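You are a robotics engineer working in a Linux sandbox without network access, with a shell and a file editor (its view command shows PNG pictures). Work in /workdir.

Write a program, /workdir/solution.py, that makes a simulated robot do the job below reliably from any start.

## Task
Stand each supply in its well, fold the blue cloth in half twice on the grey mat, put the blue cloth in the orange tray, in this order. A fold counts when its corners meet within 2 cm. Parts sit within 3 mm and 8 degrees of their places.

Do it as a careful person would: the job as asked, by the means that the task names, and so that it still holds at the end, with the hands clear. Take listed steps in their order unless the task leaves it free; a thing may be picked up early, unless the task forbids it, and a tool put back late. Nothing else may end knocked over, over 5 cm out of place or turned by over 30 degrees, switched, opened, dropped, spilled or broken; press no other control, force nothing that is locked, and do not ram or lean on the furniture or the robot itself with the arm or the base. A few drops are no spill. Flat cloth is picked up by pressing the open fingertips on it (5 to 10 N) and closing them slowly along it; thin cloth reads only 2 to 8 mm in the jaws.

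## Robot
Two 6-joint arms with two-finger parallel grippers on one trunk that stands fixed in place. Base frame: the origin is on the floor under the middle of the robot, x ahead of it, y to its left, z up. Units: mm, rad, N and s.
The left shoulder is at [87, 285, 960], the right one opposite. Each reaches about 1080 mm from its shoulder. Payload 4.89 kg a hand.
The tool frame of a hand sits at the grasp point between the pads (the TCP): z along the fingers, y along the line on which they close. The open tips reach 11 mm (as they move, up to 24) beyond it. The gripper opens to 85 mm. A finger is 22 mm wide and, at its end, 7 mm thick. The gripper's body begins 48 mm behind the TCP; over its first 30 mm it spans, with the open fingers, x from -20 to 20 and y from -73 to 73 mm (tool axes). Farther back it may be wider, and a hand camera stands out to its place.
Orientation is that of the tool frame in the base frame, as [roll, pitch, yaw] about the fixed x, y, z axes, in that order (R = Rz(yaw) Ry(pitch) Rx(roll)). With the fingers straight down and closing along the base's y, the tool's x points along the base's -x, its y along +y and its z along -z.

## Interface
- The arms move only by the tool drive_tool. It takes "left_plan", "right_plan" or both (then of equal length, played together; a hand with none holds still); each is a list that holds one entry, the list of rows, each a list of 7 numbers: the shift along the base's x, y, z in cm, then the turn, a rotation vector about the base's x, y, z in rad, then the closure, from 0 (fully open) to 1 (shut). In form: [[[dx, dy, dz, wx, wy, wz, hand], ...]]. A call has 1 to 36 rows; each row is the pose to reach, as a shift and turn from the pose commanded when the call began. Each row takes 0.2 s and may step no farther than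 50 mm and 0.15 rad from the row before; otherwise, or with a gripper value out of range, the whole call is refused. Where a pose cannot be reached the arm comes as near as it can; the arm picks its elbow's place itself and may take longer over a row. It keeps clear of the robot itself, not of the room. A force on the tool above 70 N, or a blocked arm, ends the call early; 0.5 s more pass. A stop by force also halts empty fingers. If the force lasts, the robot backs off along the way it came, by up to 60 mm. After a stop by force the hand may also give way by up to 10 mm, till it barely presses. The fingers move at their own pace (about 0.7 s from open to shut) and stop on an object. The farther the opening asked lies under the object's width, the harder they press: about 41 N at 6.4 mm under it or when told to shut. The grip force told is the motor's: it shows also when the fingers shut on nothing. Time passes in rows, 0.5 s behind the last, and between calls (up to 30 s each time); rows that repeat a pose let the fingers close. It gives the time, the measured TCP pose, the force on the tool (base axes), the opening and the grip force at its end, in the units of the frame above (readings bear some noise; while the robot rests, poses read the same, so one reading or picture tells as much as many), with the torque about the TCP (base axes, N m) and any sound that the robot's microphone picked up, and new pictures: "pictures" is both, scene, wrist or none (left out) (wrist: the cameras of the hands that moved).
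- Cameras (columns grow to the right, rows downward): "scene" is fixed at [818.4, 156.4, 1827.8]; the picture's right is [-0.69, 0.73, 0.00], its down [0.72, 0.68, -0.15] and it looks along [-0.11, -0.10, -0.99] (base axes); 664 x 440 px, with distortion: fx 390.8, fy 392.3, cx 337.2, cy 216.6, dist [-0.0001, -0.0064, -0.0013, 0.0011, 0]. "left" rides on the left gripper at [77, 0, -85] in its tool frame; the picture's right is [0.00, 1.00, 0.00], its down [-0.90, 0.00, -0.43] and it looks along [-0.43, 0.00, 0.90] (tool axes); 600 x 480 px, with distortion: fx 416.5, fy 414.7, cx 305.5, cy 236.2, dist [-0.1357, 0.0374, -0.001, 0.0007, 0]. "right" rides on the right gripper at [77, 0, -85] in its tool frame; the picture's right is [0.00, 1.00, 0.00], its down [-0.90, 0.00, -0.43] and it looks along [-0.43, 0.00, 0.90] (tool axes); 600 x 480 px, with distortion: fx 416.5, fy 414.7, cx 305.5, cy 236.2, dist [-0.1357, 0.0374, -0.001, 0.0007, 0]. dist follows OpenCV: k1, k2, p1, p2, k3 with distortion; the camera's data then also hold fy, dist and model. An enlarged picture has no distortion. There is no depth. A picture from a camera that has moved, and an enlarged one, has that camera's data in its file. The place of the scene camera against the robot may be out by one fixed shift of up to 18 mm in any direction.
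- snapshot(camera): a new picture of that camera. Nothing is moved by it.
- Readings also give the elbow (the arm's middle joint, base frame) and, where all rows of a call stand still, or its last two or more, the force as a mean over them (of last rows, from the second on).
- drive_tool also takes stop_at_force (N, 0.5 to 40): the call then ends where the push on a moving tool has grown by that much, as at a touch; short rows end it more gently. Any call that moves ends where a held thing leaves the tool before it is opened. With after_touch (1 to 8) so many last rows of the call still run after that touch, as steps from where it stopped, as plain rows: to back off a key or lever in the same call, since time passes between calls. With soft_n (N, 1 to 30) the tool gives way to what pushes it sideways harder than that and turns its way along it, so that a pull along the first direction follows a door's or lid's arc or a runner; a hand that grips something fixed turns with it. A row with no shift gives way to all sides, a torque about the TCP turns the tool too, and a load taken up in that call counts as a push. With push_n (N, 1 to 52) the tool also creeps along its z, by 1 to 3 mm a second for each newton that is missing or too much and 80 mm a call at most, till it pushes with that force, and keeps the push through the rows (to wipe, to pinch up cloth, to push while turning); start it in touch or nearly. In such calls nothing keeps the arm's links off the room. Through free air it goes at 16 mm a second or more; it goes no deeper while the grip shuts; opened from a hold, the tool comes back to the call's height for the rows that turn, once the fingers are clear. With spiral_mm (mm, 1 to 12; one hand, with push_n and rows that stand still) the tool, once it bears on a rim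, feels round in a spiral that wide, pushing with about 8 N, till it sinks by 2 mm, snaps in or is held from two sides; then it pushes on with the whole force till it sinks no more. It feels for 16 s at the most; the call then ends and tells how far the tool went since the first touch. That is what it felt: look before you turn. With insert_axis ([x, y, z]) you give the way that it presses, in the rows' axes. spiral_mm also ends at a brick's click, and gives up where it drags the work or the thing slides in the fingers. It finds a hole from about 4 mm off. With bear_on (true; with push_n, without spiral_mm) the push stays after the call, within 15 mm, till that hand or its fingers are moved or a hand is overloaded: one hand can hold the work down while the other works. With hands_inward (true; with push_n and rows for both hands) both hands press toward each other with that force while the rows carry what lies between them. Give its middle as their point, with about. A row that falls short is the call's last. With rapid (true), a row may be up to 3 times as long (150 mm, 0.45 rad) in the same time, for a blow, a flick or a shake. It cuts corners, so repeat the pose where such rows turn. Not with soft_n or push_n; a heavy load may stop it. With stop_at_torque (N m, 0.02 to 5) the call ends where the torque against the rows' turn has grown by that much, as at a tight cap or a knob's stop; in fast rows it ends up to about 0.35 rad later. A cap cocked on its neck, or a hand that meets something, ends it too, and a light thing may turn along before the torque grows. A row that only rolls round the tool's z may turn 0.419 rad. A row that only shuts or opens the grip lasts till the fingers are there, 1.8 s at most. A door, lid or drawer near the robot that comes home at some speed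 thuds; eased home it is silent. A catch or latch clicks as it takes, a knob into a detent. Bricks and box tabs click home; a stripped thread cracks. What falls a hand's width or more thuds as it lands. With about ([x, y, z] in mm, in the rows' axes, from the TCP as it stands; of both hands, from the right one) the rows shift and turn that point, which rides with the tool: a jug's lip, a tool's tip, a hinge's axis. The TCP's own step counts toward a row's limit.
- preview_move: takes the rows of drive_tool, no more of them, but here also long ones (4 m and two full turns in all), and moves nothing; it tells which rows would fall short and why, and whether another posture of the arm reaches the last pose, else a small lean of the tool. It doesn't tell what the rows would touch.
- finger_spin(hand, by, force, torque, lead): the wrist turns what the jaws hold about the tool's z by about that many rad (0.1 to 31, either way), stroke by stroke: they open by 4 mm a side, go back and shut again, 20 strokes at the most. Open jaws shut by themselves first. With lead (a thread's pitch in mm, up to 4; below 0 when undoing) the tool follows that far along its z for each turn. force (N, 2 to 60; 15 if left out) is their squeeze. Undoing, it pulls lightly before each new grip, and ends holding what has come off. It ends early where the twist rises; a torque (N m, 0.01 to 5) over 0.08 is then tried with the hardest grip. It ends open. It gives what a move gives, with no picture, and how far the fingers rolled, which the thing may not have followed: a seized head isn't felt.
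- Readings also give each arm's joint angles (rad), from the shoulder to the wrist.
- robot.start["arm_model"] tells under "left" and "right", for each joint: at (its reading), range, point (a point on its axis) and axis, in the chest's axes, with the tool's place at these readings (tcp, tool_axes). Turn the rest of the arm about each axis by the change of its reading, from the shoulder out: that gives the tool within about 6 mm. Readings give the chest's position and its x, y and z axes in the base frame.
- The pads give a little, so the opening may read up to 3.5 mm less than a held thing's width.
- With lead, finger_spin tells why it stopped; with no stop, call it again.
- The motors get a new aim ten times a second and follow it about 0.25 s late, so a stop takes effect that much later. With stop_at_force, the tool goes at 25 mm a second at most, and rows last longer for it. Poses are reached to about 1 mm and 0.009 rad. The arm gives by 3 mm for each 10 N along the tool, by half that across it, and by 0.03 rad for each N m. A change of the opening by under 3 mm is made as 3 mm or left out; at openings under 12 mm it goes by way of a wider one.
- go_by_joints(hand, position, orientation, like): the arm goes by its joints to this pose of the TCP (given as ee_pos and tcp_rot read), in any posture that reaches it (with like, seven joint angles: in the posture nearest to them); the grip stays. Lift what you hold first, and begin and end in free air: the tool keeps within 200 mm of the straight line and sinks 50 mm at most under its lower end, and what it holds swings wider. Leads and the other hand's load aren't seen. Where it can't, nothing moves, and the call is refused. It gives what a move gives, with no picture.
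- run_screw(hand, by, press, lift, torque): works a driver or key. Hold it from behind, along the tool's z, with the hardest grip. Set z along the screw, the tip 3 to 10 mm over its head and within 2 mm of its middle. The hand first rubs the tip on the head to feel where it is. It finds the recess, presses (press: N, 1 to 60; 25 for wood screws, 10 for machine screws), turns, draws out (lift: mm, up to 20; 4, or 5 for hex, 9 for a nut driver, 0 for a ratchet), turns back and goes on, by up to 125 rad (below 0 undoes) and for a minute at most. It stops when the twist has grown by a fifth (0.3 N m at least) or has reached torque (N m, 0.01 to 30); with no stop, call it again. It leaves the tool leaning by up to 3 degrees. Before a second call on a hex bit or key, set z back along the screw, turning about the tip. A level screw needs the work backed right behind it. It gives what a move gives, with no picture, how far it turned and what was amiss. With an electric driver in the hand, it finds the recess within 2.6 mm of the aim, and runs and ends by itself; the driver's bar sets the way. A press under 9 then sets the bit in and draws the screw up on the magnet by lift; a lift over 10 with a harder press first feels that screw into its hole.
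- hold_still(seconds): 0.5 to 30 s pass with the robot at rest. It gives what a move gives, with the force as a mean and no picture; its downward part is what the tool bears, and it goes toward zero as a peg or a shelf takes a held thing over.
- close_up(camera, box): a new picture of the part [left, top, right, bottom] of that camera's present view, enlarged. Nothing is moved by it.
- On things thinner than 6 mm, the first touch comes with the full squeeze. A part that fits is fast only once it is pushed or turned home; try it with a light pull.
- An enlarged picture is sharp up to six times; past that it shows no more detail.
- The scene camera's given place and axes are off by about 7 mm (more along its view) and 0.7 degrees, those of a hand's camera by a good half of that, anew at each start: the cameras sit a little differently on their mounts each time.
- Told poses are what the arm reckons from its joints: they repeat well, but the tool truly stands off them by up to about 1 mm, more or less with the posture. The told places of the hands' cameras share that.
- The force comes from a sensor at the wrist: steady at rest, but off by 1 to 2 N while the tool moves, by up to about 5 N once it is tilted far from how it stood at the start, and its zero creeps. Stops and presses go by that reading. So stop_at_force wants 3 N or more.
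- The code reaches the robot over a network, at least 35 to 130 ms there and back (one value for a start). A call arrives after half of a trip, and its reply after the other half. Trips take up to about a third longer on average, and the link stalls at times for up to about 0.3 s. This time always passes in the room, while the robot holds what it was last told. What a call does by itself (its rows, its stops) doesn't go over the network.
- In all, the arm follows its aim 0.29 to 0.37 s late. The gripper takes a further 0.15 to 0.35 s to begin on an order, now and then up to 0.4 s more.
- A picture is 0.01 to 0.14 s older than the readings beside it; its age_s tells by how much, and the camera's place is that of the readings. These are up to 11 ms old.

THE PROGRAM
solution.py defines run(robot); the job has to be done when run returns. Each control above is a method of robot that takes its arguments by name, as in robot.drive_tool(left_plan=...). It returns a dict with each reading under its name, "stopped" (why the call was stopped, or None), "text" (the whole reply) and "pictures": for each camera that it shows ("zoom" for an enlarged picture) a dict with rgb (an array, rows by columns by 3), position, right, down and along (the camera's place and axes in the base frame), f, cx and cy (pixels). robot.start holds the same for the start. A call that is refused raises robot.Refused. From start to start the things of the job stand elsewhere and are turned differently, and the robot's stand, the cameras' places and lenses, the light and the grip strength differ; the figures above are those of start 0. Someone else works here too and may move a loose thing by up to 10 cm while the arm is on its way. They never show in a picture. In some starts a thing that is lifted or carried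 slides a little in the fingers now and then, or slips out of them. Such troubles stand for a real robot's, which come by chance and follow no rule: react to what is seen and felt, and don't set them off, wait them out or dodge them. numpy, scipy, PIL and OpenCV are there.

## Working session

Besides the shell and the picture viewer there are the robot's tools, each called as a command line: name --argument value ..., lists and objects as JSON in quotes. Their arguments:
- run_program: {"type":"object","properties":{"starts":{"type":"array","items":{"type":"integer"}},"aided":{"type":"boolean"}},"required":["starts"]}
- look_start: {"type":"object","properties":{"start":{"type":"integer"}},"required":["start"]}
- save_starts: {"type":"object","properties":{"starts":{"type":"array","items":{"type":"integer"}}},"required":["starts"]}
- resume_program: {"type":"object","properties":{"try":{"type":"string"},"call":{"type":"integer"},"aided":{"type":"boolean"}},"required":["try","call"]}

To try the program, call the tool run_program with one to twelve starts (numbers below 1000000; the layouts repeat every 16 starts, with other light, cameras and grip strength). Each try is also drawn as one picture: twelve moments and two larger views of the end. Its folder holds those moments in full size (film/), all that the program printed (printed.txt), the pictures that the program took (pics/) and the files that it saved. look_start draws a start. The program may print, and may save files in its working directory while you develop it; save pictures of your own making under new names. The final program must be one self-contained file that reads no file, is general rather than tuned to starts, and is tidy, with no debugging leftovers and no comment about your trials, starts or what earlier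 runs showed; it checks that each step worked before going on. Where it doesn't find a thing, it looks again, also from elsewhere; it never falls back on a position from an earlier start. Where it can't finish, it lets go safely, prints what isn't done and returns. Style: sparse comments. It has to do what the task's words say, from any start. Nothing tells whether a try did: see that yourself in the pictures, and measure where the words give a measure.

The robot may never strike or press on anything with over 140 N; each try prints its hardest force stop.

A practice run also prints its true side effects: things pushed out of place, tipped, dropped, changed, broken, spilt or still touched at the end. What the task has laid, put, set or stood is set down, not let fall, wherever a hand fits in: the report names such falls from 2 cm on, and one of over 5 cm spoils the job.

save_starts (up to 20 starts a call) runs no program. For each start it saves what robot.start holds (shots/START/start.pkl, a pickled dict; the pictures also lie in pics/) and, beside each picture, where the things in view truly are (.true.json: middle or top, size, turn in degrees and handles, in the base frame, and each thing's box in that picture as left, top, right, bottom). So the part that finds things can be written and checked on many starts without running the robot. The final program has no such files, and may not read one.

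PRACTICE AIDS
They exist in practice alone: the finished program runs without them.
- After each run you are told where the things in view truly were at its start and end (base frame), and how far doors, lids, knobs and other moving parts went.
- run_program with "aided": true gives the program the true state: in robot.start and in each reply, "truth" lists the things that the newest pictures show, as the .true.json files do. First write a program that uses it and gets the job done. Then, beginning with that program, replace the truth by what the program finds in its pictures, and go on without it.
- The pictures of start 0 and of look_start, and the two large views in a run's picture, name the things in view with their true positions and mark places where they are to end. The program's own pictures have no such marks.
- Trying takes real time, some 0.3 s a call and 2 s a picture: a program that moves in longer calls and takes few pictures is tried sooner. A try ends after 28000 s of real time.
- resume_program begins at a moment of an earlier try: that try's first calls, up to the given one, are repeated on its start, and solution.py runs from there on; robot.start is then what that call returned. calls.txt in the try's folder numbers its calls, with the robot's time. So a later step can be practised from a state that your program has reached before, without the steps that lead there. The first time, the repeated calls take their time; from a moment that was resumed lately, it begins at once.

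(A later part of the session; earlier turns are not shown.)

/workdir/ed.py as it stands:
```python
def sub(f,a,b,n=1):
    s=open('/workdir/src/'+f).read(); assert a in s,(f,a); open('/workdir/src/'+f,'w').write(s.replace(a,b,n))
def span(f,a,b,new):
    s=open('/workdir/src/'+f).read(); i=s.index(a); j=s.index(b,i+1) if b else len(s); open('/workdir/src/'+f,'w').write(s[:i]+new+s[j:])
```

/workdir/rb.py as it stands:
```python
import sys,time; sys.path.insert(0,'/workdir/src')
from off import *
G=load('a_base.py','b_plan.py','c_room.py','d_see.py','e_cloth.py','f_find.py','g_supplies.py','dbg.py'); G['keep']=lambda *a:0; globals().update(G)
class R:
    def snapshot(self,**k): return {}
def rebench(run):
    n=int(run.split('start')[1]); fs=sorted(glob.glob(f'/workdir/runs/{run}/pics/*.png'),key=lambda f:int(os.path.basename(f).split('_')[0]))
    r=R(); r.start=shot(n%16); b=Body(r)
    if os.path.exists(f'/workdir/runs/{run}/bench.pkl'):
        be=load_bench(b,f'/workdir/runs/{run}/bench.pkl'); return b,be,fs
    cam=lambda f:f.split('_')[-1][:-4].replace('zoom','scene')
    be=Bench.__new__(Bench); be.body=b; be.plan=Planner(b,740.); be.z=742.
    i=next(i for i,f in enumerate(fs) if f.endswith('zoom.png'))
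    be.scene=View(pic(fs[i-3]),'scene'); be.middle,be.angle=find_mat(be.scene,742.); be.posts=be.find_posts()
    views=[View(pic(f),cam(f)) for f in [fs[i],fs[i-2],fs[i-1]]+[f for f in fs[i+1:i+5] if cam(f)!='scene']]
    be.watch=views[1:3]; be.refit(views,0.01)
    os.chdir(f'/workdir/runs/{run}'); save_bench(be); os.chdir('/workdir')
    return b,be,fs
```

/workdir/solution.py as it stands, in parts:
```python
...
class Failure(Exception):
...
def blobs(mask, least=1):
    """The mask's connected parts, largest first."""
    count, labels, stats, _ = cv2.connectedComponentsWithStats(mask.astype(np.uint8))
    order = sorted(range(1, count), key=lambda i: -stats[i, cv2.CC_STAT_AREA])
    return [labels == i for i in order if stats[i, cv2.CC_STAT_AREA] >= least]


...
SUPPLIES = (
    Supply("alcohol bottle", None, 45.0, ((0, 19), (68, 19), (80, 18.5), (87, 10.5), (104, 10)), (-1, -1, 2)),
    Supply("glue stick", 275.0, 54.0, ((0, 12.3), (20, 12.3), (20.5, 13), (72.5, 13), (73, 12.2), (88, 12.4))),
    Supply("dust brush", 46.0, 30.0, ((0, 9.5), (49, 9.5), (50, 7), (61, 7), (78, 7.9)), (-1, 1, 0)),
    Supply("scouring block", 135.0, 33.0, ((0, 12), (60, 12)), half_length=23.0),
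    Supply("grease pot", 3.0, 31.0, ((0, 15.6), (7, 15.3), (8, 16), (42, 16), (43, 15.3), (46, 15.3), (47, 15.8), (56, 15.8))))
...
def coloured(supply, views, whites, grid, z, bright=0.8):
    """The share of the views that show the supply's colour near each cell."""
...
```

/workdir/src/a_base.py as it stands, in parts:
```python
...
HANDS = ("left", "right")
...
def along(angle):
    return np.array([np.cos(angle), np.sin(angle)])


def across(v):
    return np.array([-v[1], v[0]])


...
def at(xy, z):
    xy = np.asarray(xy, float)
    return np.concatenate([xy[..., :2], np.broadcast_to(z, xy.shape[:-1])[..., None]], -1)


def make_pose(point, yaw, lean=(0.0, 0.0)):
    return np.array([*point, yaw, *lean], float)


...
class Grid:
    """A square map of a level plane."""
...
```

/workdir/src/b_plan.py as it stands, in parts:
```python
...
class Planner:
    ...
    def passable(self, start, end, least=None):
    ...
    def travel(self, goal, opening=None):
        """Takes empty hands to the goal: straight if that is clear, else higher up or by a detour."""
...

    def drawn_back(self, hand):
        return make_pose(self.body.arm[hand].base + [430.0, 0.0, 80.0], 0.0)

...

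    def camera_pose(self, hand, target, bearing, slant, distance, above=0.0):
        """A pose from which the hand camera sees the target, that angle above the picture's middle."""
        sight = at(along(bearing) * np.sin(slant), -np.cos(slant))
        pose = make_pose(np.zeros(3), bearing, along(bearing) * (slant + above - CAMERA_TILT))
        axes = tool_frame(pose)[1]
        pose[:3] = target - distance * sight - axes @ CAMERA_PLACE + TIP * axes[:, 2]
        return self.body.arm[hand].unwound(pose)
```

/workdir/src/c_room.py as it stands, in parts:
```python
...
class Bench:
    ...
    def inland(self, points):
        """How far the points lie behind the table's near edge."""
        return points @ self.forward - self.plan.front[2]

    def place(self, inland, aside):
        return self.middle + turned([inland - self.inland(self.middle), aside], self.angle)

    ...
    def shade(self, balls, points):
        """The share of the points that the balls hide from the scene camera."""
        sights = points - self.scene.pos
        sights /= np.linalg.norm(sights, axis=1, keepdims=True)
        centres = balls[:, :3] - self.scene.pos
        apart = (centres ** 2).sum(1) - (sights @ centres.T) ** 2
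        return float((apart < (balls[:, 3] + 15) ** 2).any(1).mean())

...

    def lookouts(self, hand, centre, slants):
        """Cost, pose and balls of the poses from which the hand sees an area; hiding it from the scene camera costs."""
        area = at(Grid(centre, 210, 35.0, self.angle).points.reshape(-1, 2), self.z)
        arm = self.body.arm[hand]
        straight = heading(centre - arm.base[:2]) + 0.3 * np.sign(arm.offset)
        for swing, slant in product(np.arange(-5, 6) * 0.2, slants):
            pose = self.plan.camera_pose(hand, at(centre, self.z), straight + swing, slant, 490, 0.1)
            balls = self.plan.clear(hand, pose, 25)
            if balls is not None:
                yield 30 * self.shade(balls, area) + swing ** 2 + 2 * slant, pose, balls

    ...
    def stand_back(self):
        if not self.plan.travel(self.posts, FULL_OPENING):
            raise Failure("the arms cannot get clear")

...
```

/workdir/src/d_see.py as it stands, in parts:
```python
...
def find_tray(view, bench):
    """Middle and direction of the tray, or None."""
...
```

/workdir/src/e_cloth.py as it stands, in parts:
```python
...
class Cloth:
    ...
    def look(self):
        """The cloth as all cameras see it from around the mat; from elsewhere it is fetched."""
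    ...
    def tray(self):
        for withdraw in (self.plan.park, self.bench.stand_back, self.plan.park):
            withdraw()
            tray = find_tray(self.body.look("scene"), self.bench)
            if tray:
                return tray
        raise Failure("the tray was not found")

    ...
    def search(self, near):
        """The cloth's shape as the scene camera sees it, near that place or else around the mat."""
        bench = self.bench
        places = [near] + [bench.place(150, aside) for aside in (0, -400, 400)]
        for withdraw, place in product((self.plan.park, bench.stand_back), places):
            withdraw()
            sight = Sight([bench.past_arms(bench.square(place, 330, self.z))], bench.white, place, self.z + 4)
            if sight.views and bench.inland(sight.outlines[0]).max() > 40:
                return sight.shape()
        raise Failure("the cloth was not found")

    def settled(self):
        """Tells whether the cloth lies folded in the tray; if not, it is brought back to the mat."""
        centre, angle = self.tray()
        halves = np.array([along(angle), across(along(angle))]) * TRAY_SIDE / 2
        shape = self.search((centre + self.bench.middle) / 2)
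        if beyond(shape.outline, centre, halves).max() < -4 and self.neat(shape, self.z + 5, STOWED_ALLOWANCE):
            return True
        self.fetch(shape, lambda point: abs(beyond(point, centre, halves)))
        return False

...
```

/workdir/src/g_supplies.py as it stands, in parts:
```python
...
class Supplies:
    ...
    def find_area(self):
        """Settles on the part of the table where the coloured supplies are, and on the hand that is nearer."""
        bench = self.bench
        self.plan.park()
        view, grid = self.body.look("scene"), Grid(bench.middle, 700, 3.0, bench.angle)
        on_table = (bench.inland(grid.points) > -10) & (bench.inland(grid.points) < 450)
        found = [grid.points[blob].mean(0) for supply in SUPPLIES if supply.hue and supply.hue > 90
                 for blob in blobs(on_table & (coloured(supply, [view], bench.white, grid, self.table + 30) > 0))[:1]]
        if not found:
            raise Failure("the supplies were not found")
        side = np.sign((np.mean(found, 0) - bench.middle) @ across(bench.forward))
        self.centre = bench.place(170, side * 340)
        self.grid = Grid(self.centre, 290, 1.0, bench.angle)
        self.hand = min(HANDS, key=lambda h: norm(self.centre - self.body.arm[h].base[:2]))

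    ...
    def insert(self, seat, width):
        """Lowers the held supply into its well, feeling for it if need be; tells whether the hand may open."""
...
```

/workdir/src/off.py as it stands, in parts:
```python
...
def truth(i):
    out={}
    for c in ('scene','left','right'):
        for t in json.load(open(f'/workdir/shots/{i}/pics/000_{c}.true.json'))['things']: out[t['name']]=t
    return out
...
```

View /workdir/view/m.png

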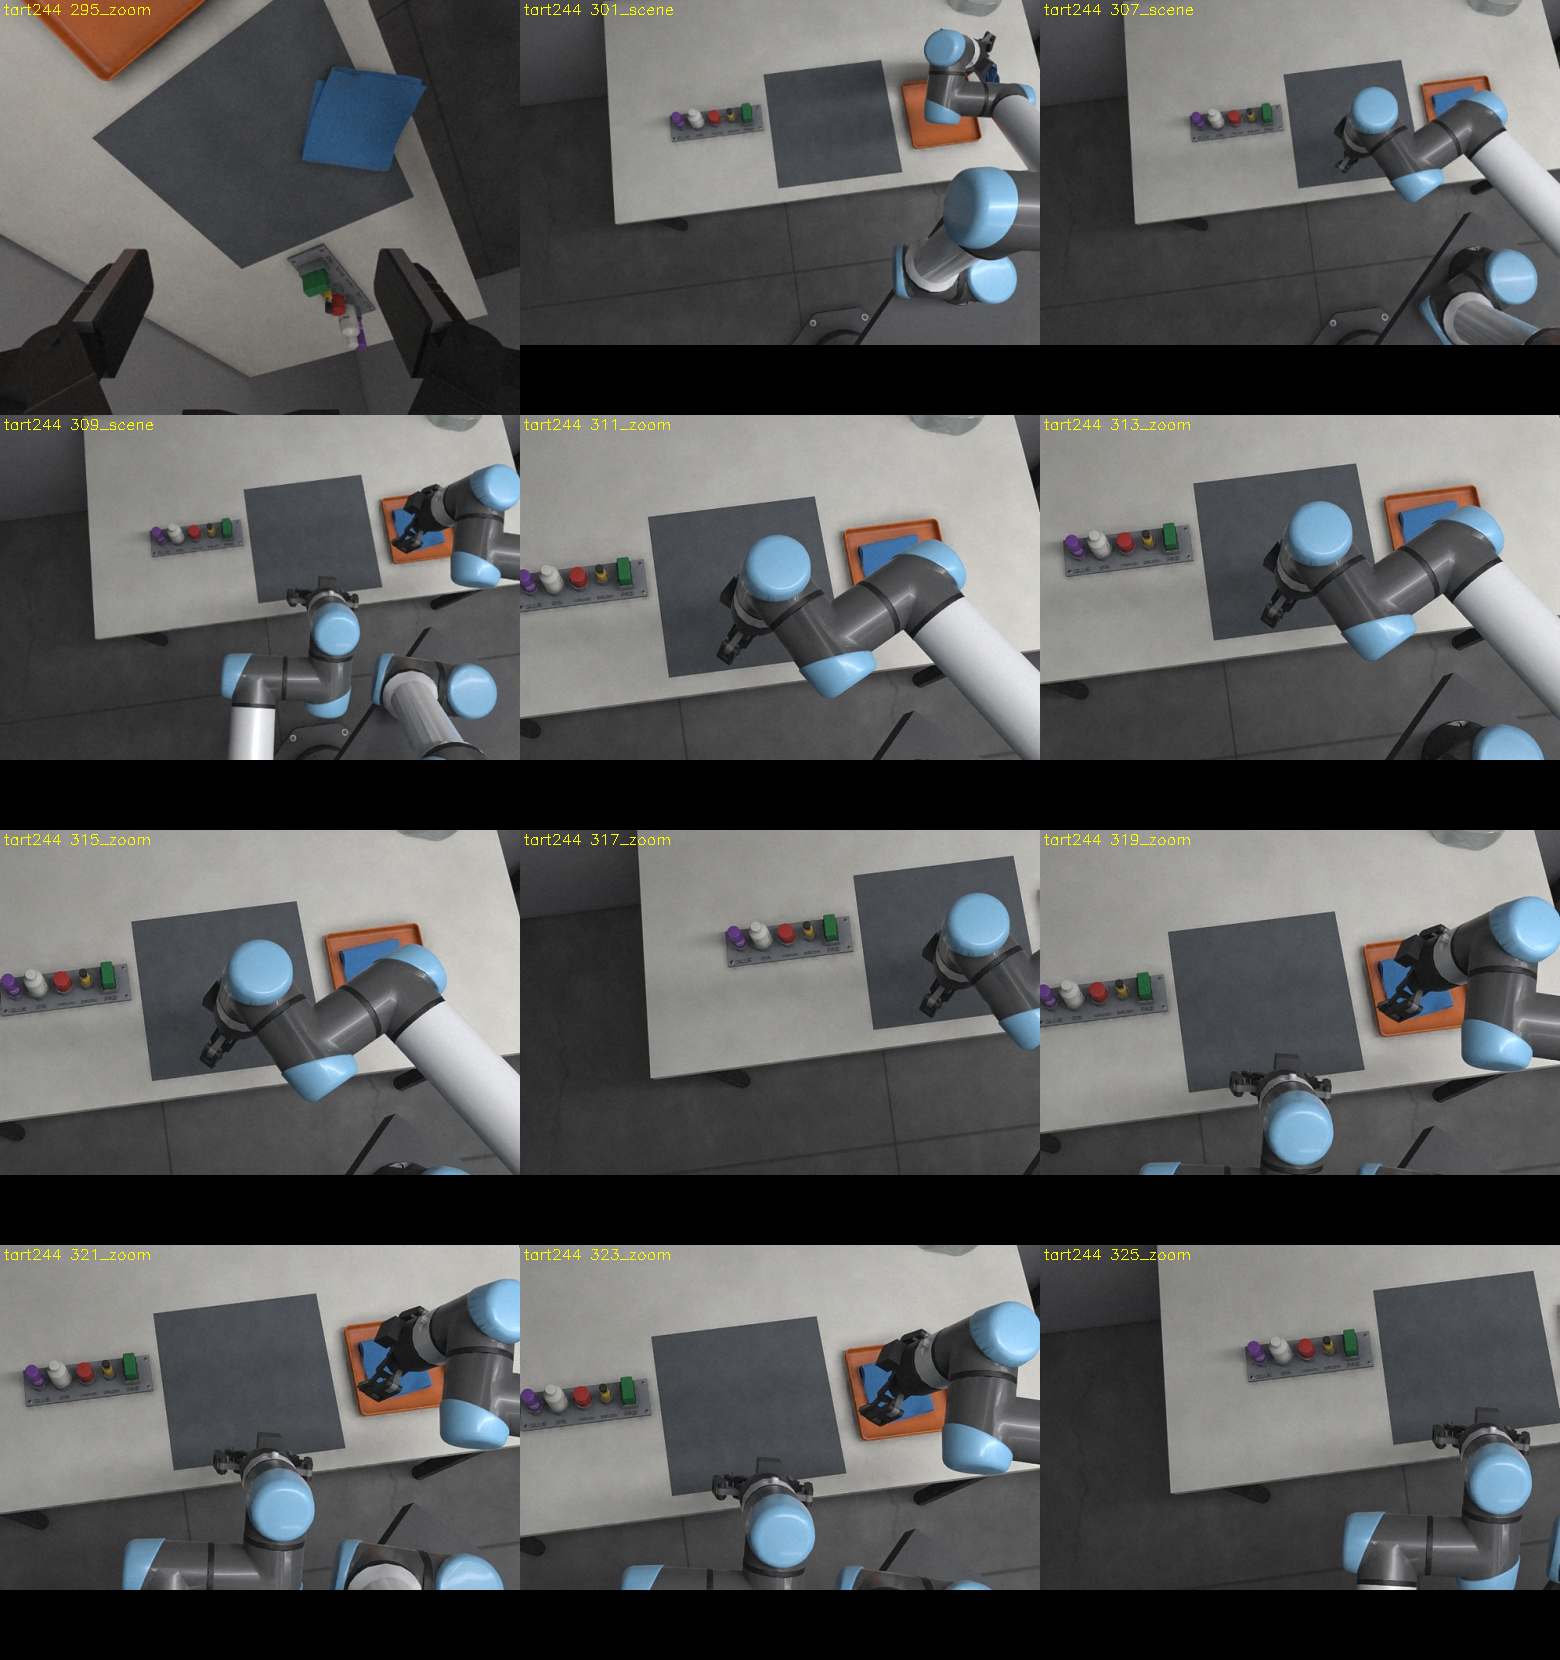

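```bash
cd /workdir && sed -n 110,206p src/d_see.py; sed -n 140,318p src/a_base.py
```

```text
            edges.append(cv2.fitLine(points, cv2.DIST_HUBER, 0, 0.01, 0.01).reshape(2, 2)[::-1])
        corners.append(meeting(edges))
    return np.array(corners)


def corner_errors(outline, corners):
    """How far the hems next to the corners lie from where these are taken to be; the sheet lies along the axes."""
    errors = np.zeros((4, 2))
    for i, axis in product(range(4), range(2)):
        signs = np.sign(corners[i] - corners.mean(0))
        out = (outline - corners[i]) * signs
        hem = out[(abs(out[:, axis]) < 14) & (out[:, 1 - axis] > (-45, -25)[axis]), axis]
        if len(hem) > 15:
            errors[i, axis] = signs[axis] * np.percentile(hem, 75)
    return errors


class Sight:
    """The cloth as several cameras see it at one time."""

    def __init__(self, views, whites, near, z):
        self.z = z
        seen = [(view, cloth_outline(view, whites[view.camera], near, z)) for view in views]
        self.views = [view for view, pixels in seen if pixels is not None]
        self.outlines = [evenly(view.on_level(pixels, z)) for view, pixels in seen if pixels is not None]

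    def shape(self):
        """The rectangle around what all cameras take for cloth."""
        if not self.views:
            raise Failure("the cloth was not found")
        grid = Grid(self.outlines[0].mean(0), 260, 1.0)
        votes = []
        for view, outline in zip(self.views, self.outlines):
            inside = cv2.fillPoly(np.zeros(grid.points.shape[:2], np.uint8), [np.int32(grid.cell(outline).round())], 1)
            votes.append(np.where(view.shows(at(grid.points, self.z)), 4 * inside.astype(int) - 3, 0))
        agreed = sum(votes) > 0
        mask = np.uint8(agreed if agreed.sum() > 2000 else votes[0] > 0)
        contour = max(cv2.findContours(mask, cv2.RETR_EXTERNAL, cv2.CHAIN_APPROX_NONE)[0], key=len)
        outline = evenly(grid.place(contour[:, 0]))
        centre, sides, degrees = cv2.minAreaRect(outline.astype(np.float32))
        angle = np.radians(degrees + 90 * (sides[1] > sides[0]))
        return Shape(np.array(centre), angle, np.sort(sides)[::-1], area(outline) / np.prod(sides), outline)

    def corners(self, shape):
        """Corners of the silhouette on which at least two cameras agree, best first."""
        marks = [(view, *tip) for view, outline in zip(self.views, self.outlines) for tip in tips(outline)
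                 if view.shows(at(tip[0], self.z), 12)]
        found = []
        for group in (*combinations(marks, 3), *combinations(marks, 2)):
            if len({mark[0] for mark in group}) < len(group):
                continue
            rays = [(view.pos, at(apex, self.z) - view.pos) for view, apex, *_ in group]
            point = meeting(rays)
            height = point[2] - self.z
            if not -9 < height < 45 or max(norm(np.cross(point - o, unit(way))) for o, way in rays) > 2 * len(group):
                continue
            inward = unit(sum(unit(u + v) * unit(way)[2] ** 8 for (_, _, u, v, _), (_, way) in zip(group, rays)))
            quality = sum(np.exp(-((np.arccos(u @ v) - 1.62) / 0.5) ** 2) / (1 + (blunt / 5) ** 2)
                          for _, _, u, v, blunt in group)
            fan = [point[:2] + r * turned(inward, a) for r, a in product((12, 22, 32), np.linspace(-0.5, 0.5, 5))]
            flat = np.mean([cv2.pointPolygonTest(shape.outline.astype(np.float32), p, False) > 0 for p in fan])
            found.append(Corner(point, inward, quality * (0.3 + 0.7 * flat ** 2) / (1 + (max(height, 0) / 40) ** 2)))
        if area(shape.outline) > 0.6 * SIDE ** 2:
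            square = full_square(shape)
            found += [Corner(at(shape.outline[apart.argmin()], self.z), unit(square.mean(0) - point), 1.5)
                      for point, apart in zip(square, cdist(square, shape.outline)) if apart.min() < 14]
        kept = []
        for corner in sorted(found, key=lambda corner: -corner.quality):
            if all(norm(corner.point - other.point) > 15 for other in kept):
                kept.append(corner)
        return kept


def orange(view, bench, grid):
    shares = balanced(view.sample(at(grid.points, bench.table + TRAY_HEIGHT)), bench.white[view.camera])
    return (shares[..., 0] > 0.47) & (shares[..., 1] > shares[..., 2] + 0.04)


def find_tray(view, bench):
    """Middle and direction of the tray, or None."""
    grid = Grid(bench.middle, 600, 2.0, bench.angle)
    for blob in blobs(orange(view, bench, grid), 2000):
        centre, sides, degrees = cv2.minAreaRect(grid.points[blob].astype(np.float32))
        note("tray", centre, sides, degrees)
        if abs(np.subtract(sides, TRAY_SIDE)).max() < 14:
            return np.array(centre), np.radians(degrees)
    return None


def tray_shift(view, bench, centre, angle):
    """The least shift of the tray that accounts for all that shows of it."""
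    grid = Grid(centre, 230, 2.0, angle)
    size = int(TRAY_SIDE / grid.step) + 7
    mask = np.float32(orange(view, bench, grid))
    inside = cv2.boxFilter(mask, -1, (size, size), normalize=False, borderType=cv2.BORDER_CONSTANT)
    shifts = grid.points[inside > inside.max() - 30] - centre
    return shifts[np.linalg.norm(shifts, axis=1).argmin()]
        cells = np.int32(np.clip(pixels, 0, self.size - 1))
        hidden = cv2.dilate(self.covered, np.ones((2 * margin + 3,) * 2))[cells[..., 1], cells[..., 0]]
        return ((pixels >= margin) & (pixels < self.size - margin)).all(-1) & (hidden == 0)

    def sample(self, points, image=None):
        """The picture at a two-dimensional array of points; zero outside it."""
        pixels = np.clip(self.project(points), -9, 9999).astype(np.float32)
        image = (self.rgb if image is None else image).astype(np.float32)
        return cv2.remap(image, pixels[..., 0], pixels[..., 1], cv2.INTER_LINEAR)


class Grid:
    """A square map of a level plane."""

    def __init__(self, centre, half, step, angle=0.0):
        self.step = step
        self.axes = np.array([along(angle), across(along(angle))])
        self.origin = np.asarray(centre, float)[:2] - half * self.axes.sum(0)
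        count = int(2 * half / step) + 1
        self.points = self.place(np.stack(np.meshgrid(np.arange(count), np.arange(count)), -1))

    def place(self, cells):
        return self.origin + np.asarray(cells, float) * self.step @ self.axes

    def cell(self, xy):
        return (np.asarray(xy, float)[..., :2] - self.origin) @ self.axes.T / self.step


# ---------------------------------------------------------------- the robot

class Arm:
    """What one arm can reach, and the room that it takes."""

    def __init__(self, start, hand):
        model = start["arm_model"][hand]
        point, axis, tcp = (np.array(model[k], float) for k in ("point", "axis", "tcp"))
        side = axis[1]
        self.base = np.array(start["chest position"]) + point[0] @ np.array(start["chest axes"])
        self.offset = (tcp - point[0]) @ side
        self.upper, self.fore = (norm(np.cross(point[j] - point[i], side)) for i, j in ((1, 3), (3, 4)))
        self.wrist = abs((point[6] - point[5]) @ axis[5])
        self.pitch_limit = model["range"][4][1]
        self.tool = abs((tcp - point[5]) @ axis[6])

    def wrist_frame(self, pos, axes):
        z = axes[:, 2]
        centre = pos - self.tool * z - self.base
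        turn = heading(centre) - np.arcsin(np.clip(self.offset / norm(centre[:2]), -1, 1))
        side = np.array([-np.sin(turn), np.cos(turn), 0.0])
        ahead = unit([-z[2] * side[1], z[2] * side[0], z[0] * side[1] - z[1] * side[0]])
        return centre - self.wrist * ahead - self.offset * side, side, ahead, turn

    def unwound(self, pose):
        """The same pose with its yaw inside the last joint's range."""
        turn = self.wrist_frame(*tool_frame(pose))[3]
        return make_pose(pose[:3], turn + wrap(pose[3] - turn), pose[4:])

    def spare(self, pose):
        """Margin to the arm's limits, about in mm."""
        pos, axes = tool_frame(pose)
        wrist, side, ahead, turn = self.wrist_frame(pos, axes)
        roll = np.arctan2(-axes[:, 1] @ ahead, -axes[:, 0] @ ahead)
        roll = pose[3] - turn + wrap(roll - pose[3] + turn)
        bend = (self.fore ** 2 + wrist @ wrist - self.upper ** 2) / (2 * self.fore * norm(wrist))
        pitch = (np.arctan2(wrist[:2] @ along(turn), wrist[2]) + np.arccos(np.clip(bend, -1, 1))
                 + np.arctan2(ahead[2], ahead[:2] @ along(turn)))
        return min(self.upper + self.fore - norm(wrist), norm(wrist) - 200, 200 * (self.pitch_limit - pitch),
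                   200 * (2.95 - abs(roll)), 500 * (0.92 - abs(axes[:, 2] @ side)))

    def balls(self, pose):
        """Rows of centre and radius, nine for each part from the shoulder to the fingers."""
        pos, axes = tool_frame(pose)
        wrist, side, ahead, _ = self.wrist_frame(pos, axes)
        far = min(norm(wrist), self.upper + self.fore - 1)
        out = (self.upper ** 2 - self.fore ** 2 + far ** 2) / (2 * far)
        w = unit(wrist)
        over = np.array([-w[2] * side[1], w[2] * side[0], w[0] * side[1] - w[1] * side[0]])
        elbow = w * out + over * np.sqrt(max(self.upper ** 2 - out ** 2, 0))
        inward = self.offset * side
        arm = np.array([(inward, elbow + inward), (elbow - 0.3 * inward, elbow + 1.27 * inward), (elbow, wrist),
                        (wrist - 0.15 * inward, wrist + inward),
                        (wrist + inward - 20 * ahead, wrist + inward + self.wrist * ahead)]) + self.base
        hand = np.array([((0, 0, -self.tool - 20), (0, 0, -85)), ((-45, 0, -130), (85, 0, -100)),
                         ((0, -45, -65), (0, 45, -65)), ((0, 0, -50), (0, 0, 5))]) @ axes.T + pos
        ends = np.vstack([arm, hand])
        part = np.linspace(0, 1, 9)[:, None]
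        centres = ends[:, :1] * (1 - part) + ends[:, 1:] * part
        return np.c_[centres.reshape(-1, 3), np.repeat([62, 64, 46, 48, 48, 48, 30, 26, 20], 9)]


def gap(one, other):
    return float((cdist(one[:, :3], other[:, :3]) - one[:, 3:] - other[:, 3]).min(initial=np.inf))


class Body:
    """Motion in absolute poses, readings and pictures."""

    def __init__(self, robot):
        self.robot = robot
        self.state = robot.start
        self.arm = {h: Arm(robot.start, h) for h in HANDS}
        self.aim = {h: self.pose(h) for h in HANDS}
        self.opening = {h: min(self.width(h), FULL_OPENING) for h in HANDS}
        self.error = {camera: np.zeros(6) for camera in HANDS + ("scene",)}

    def pose(self, hand):
        axes = Rot.from_euler("xyz", self.state[hand + "_tcp_rot"]).as_matrix()
        return self.arm[hand].unwound(pose_of(np.array(self.state[hand + "_ee_pos"]) + TIP * axes[:, 2], axes))

    def width(self, hand):
        return self.state[hand + "_gripper_width"]

    def fell_short(self):
        return [h for h in HANDS if f"{h} hand out of reach" in self.state["text"]]

    def play(self, poses, openings, **options):
        """Runs one row for each pose and opening; tells why it stopped early, if it did."""
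        count = len(next(iter(poses.values())))
        for first in range(0, count, 36):
            last = min(first + 36, count)
            call = dict(options)
            for hand in poses:
                pos, axes = tool_frame(self.aim[hand])
                rows = []
                for pose, opening in zip(poses[hand][first:last], openings[hand][first:last]):
                    to, to_axes = tool_frame(pose)
                    row = (*(to - pos) / 10, *Rot.from_matrix(to_axes @ axes.T).as_rotvec(),
                           np.clip(1 - opening / FULL_OPENING, 0, 1))
                    rows.append([float(v) for v in row])
                call[hand + "_plan"] = [rows]
            self.state = self.robot.drive_tool(**call)
            stopped = self.state["stopped"] or ("out of reach" if "out of reach" in self.state["text"] else None)
            for hand in poses:
                self.opening[hand] = openings[hand][last - 1]
                yielded = stopped or "push_n" in options or "soft_n" in options
                self.aim[hand] = self.pose(hand) if yielded else poses[hand][last - 1]
            if stopped:
                return stopped
        return None

    def follow(self, *frames, speed=220.0, opening=None, dwell=0, **options):
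        """Moves through frames, each a pose for the same one or two hands."""
        poses = {h: [self.aim[h]] for h in frames[0]}
        for frame in frames:
            steps = {h: frame[h] - poses[h][-1] for h in poses}
            seconds = max(max(norm(s[:3]) / speed, (abs(s[3]) + norm(s[4:])) / 0.68) for s in steps.values())
            count = max(1, int(np.ceil(5 * seconds)))
            for hand, step in steps.items():
                poses[hand] += [frame[hand] - step * k / count for k in reversed(range(count))]
        poses = {h: rows[1:] + rows[-1:] * dwell for h, rows in poses.items()}
        openings = {h: [self.opening[h] if opening is None else opening] * len(poses[h]) for h in poses}
        return self.play(poses, openings, **options)

    def trim(self, frame):
        """Takes out what a touch has left between the commanded and the true poses of free, resting hands."""
        off = {h: frame[h] for h in frame if norm((self.pose(h) - frame[h]) * [1, 1, 1, 80, 80, 80]) > 1.5}
        if off: note("TRIM", *[self.pose(h) - frame[h] for h in off])
        self.aim.update({h: self.pose(h) for h in off})
        return off and self.follow(off, dwell=1)

    def move(self, hand, *poses, **options):
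        return self.follow(*({hand: pose} for pose in poses), **options)

    def grip(self, hands, *openings, **options):
        return self.play({h: [self.aim[h]] * len(openings) for h in hands}, {h: openings for h in hands}, **options)

    def look(self, camera):
        return View(self.robot.snapshot(camera=camera)["pictures"][camera], camera, self.error[camera])

    def enlarge(self, view, points):
        """A close-up of the part of a camera's present view that holds the points."""
        pixels = view.project(points)
        low, high = pixels.min(0), pixels.max(0)
        half = view.size * np.clip(((high - low) / view.size).max(), 1 / 6, 1) / 2
        centre = np.clip((low + high) / 2, half, view.size - half)
        box = [int(round(v)) for v in (*(centre - half), *(centre + half))]
        picture = self.robot.close_up(camera=view.camera, box=box)["pictures"]["zoom"]
        return View(picture, view.camera, self.error[view.camera])
```

```bash
cd /workdir && grep -n "park\b\|park(" src/[a-h]_*.py && python3 - <<'EOF'
from ed import *
span('b_plan.py','    def drawn_back(self, hand):','    def camera_pose','''    def drawn_back(self, hand, swing=0.0):
        return make_pose(self.body.arm[hand].base + at(430 * along(swing), 80.0), swing)

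    def park(self, swing=0.0):
        return self.travel({h: self.drawn_back(h, swing) for h in HANDS})

''')
sub('c_room.py','''    def lookouts(self''','''    def uncover(self, centre):
        """Draws the arms back, and swings them aside if they hide that place from the scene camera."""
        area = at(Grid(centre, 150, 25.0, self.angle).points.reshape(-1, 2), self.z)

        def cost(swing):
            balls = np.vstack([self.body.arm[h].balls(self.plan.drawn_back(h, swing)) for h in HANDS])
            return self.shade(balls, area) + abs(swing) / 5

        return any(self.plan.park(swing) for swing in sorted(np.arange(-3, 4) * 0.25, key=cost))

    def lookouts(self''')
sub('e_cloth.py','''        for withdraw in (self.plan.park, self.bench.stand_back, self.plan.park):
            withdraw()
            tray = find_tray(self.body.look("scene"), self.bench)
''','''        for inland, aside in product((200, 350), (-320, 320)):
            self.bench.uncover(self.bench.place(inland, aside))
            tray = find_tray(self.body.look("scene"), self.bench)
''')
sub('e_cloth.py','''        for withdraw, place in product((self.plan.park, bench.stand_back), places):
            withdraw()
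''','''        for withdraw, place in product((bench.uncover, lambda _: bench.stand_back()), places):
            withdraw(place)
''')
sub('e_cloth.py','self.search((centre + self.bench.middle) / 2)','self.search(centre)')
EOF
cat > /tmp/u.py <<'EOF'
import sys; sys.path.insert(0,'/workdir')
from rb import *
G['note']=lambda *a:0
seen=set()
for run in sorted((os.path.basename(p) for p in glob.glob('/workdir/runs/05[01]_start*')),key=lambda r:int(r.split('start')[1])%16):
    n=int(run.split('start')[1])%16
    b,be,fs=rebench(run); P=be.plan; b.aim={h:P.drawn_back(h) for h in HANDS}
    t=truth(n); tr=np.array((t.get('care tray') or t.get('orange tray')).get('top') or t['orange tray']['centre'])[:2]
    out=[]
    for c in (be.place(200,-320),be.middle):
        area = at(Grid(c, 150, 25.0, be.angle).points.reshape(-1, 2), be.z)
        out.append(' '.join(f"{be.shade(np.vstack([b.arm[h].balls(P.drawn_back(h, s)) for h in HANDS]),area):.2f}{'' if P.passable(b.aim,{h:P.drawn_back(h,s) for h in HANDS}) else 'x'}" for s in np.arange(-3,4)*.25))
    print(run,n,round(be.inland(tr)),round((tr-be.middle)@across(be.forward)),' | '.join(out))
EOF
python3 /tmp/u.py
```

```text
src/b_plan.py:149:    def park(self, hands=HANDS):
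src/c_room.py:114:            self.plan.park()
src/e_cloth.py:621:        for withdraw in (self.plan.park, self.bench.stand_back, self.plan.park):
src/e_cloth.py:680:        for withdraw, place in product((self.plan.park, bench.stand_back), places):
src/g_supplies.py:42:        self.plan.park()
src/h_run.py:34:        bench.plan.park()
051_start112 0 200 -319 0.00 0.00 0.00 0.00 0.00 0.00 0.00 | 0.00 0.00 0.00 0.00 0.00 0.00 0.00
051_start113 1 201 -319 0.00 0.00 0.00 0.00 0.00 0.00 0.00 | 0.00 0.00 0.00 0.00 0.00 0.00 0.00
051_start114 2 203 -319 0.00 0.00 0.00 0.00 0.00 0.00 0.00 | 0.00 0.00 0.00 0.00 0.00 0.00 0.00
051_start115 3 201 -320 0.00 0.00 0.00 0.00 0.00 0.00 0.00 | 0.00 0.00 0.00 0.00 0.00 0.00 0.00
051_start244 4 201 -319 0.30 0.67 0.91 0.73 0.41 0.10 0.00 | 0.00 0.01 0.28 0.64 0.35 0.05 0.00
051_start212 4 200 -321 0.26 0.50 0.12 0.00 0.00 0.00 0.00 | 0.00 0.01 0.11 0.00 0.00 0.00 0.00
051_start228 4 200 -320 0.14 0.11 0.00 0.00 0.00 0.00 0.00 | 0.00 0.00 0.00 0.00 0.00 0.00 0.00
050_start180 4 199 -322 0.10 0.18 0.02 0.00 0.00 0.00 0.00 | 0.00 0.00 0.00 0.00 0.00 0.00 0.00
051_start117 5 201 -319 0.00 0.00 0.00 0.00 0.00 0.00 0.00 | 0.00 0.00 0.00 0.00 0.00 0.00 0.00
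050_start101 5 198 -321 0.00 0.00 0.00 0.00 0.00 0.00 0.00 | 0.00 0.00 0.00 0.00 0.00 0.00 0.00
051_start118 6 197 -320 0.00 0.00 0.00 0.00 0.00 0.00 0.00 | 0.00 0.00 0.00 0.00 0.00 0.00 0.00
050_start102 6 202 -320 0.00 0.00 0.00 0.00 0.00 0.00 0.00 | 0.00 0.00 0.00 0.00 0.00 0.00 0.00
050_start103 7 199 -319 0.00 0.00 0.00 0.00 0.00 0.00 0.00 | 0.00 0.00 0.00 0.00 0.00 0.00 0.00
051_start119 7 198 -320 0.00 0.00 0.00 0.00 0.00 0.00 0.00 | 0.00 0.00 0.00 0.00 0.00 0.00 0.00
051_start120 8 202 -319 0.00 0.00 0.00 0.00 0.00 0.00 0.00 | 0.00 0.00 0.00 0.00 0.00 0.00 0.00
050_start104 8 201 -320 0.00 0.00 0.00 0.00 0.00 0.00 0.00 | 0.00 0.00 0.00 0.00 0.00 0.00 0.00
050_start105 9 200 -320 0.00 0.00 0.00 0.00 0.00 0.00 0.00 | 0.00 0.00 0.00 0.00 0.00 0.00 0.00
051_start121 9 202 -319 0.00 0.00 0.00 0.00 0.00 0.00 0.00 | 0.00 0.00 0.00 0.00 0.00 0.00 0.00
050_start106 10 198 -320 0.00 0.00 0.00 0.00 0.00 0.00 0.00 | 0.00 0.00 0.00 0.00 0.00 0.00 0.00
050_start107 11 202 -320 0.00 0.00 0.00 0.00 0.00 0.00 0.00 | 0.00 0.00 0.00 0.00 0.00 0.00 0.00
050_start108 12 200 -321 0.00 0.00 0.00 0.00 0.00 0.00 0.00 | 0.00 0.00 0.00 0.00 0.00 0.00 0.00
050_start109 13 197 -320 0.00 0.00 0.00 0.00 0.00 0.00 0.00 | 0.00 0.00 0.00 0.00 0.00 0.00 0.00
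050_start110 14 198 -321 0.00 0.00 0.00 0.00 0.00 0.00 0.00 | 0.00 0.00 0.00 0.00 0.00 0.00 0.00
050_start111 15 204 -320 0.00 0.00 0.00 0.00 0.00 0.00 0.00 | 0.00 0.00 0.00 0.00 0.00 0.00 0.00
```

```bash
cd /workdir && python3 - <<'EOF'
from ed import *
span('g_supplies.py','''        self.plan.park()
        view, grid''','''        side = np.sign''','''        grid = Grid(bench.middle, 700, 3.0, bench.angle)
        on_table = (bench.inland(grid.points) > -10) & (bench.inland(grid.points) < 450)
        for aside in (340, -340, 0):
            bench.uncover(bench.place(170, aside))
            view = self.body.look("scene")
            found = [grid.points[blob].mean(0) for supply in SUPPLIES if supply.hue and supply.hue > 90
                     for blob in blobs(on_table & (coloured(supply, [view], bench.white, grid, self.table + 30) > 0))[:1]]
            if found:
                break
        else:
            raise Failure("the supplies were not found")
''')
EOF
cp solution.py final_052.py; python3 final.py && python3 -c "import solution" && diff final_052.py solution.py
```

```text
undefined: set()
2069 lines; longest 128 over 130: 0
462,463c462,463
<     def drawn_back(self, hand):
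<         return make_pose(self.body.arm[hand].base + [430.0, 0.0, 80.0], 0.0)
---
>     def drawn_back(self, hand, swing=0.0):
>         return make_pose(self.body.arm[hand].base + at(430 * along(swing), 80.0), swing)
465,466c465,466
<     def park(self, hands=HANDS):
<         return self.travel({h: self.drawn_back(h) for h in hands})
---
>     def park(self, swing=0.0):
>         return self.travel({h: self.drawn_back(h, swing) for h in HANDS})
629a630,639
>     def uncover(self, centre):
>         """Draws the arms back, and swings them aside if they hide that place from the scene camera."""
>         area = at(Grid(centre, 150, 25.0, self.angle).points.reshape(-1, 2), self.z)
> 
>         def cost(swing):
>             balls = np.vstack([self.body.arm[h].balls(self.plan.drawn_back(h, swing)) for h in HANDS])
>             return self.shade(balls, area) + abs(swing) / 5
> 
>         return any(self.plan.park(swing) for swing in sorted(np.arange(-3, 4) * 0.25, key=cost))
> 
1518,1519c1528,1529
<         for withdraw in (self.plan.park, self.bench.stand_back, self.plan.park):
<             withdraw()
---
>         for inland, aside in product((200, 350), (-320, 320)):
>             self.bench.uncover(self.bench.place(inland, aside))
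1570,1571c1580,1581
<         for withdraw, place in product((self.plan.park, bench.stand_back), places):
<             withdraw()
---
>         for withdraw, place in product((bench.uncover, lambda _: bench.stand_back()), places):
>             withdraw(place)
1581c1591
<         shape = self.search((centre + self.bench.middle) / 2)
---
>         shape = self.search(centre)
1782,1783c1792
<         self.plan.park()
<         view, grid = self.body.look("scene"), Grid(bench.middle, 700, 3.0, bench.angle)
---
>         grid = Grid(bench.middle, 700, 3.0, bench.angle)
1785,1787c1794,1801
<         found = [grid.points[blob].mean(0) for supply in SUPPLIES if supply.hue and supply.hue > 90
<                  for blob in blobs(on_table & (coloured(supply, [view], bench.white, grid, self.table + 30) > 0))[:1]]
<         if not found:
---
>         for aside in (340, -340, 0):
>             bench.uncover(bench.place(170, aside))
>             view = self.body.look("scene")
>             found = [grid.points[blob].mean(0) for supply in SUPPLIES if supply.hue and supply.hue > 90
>                      for blob in blobs(on_table & (coloured(supply, [view], bench.white, grid, self.table + 30) > 0))[:1]]
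>             if found:
>                 break
>         else:
```

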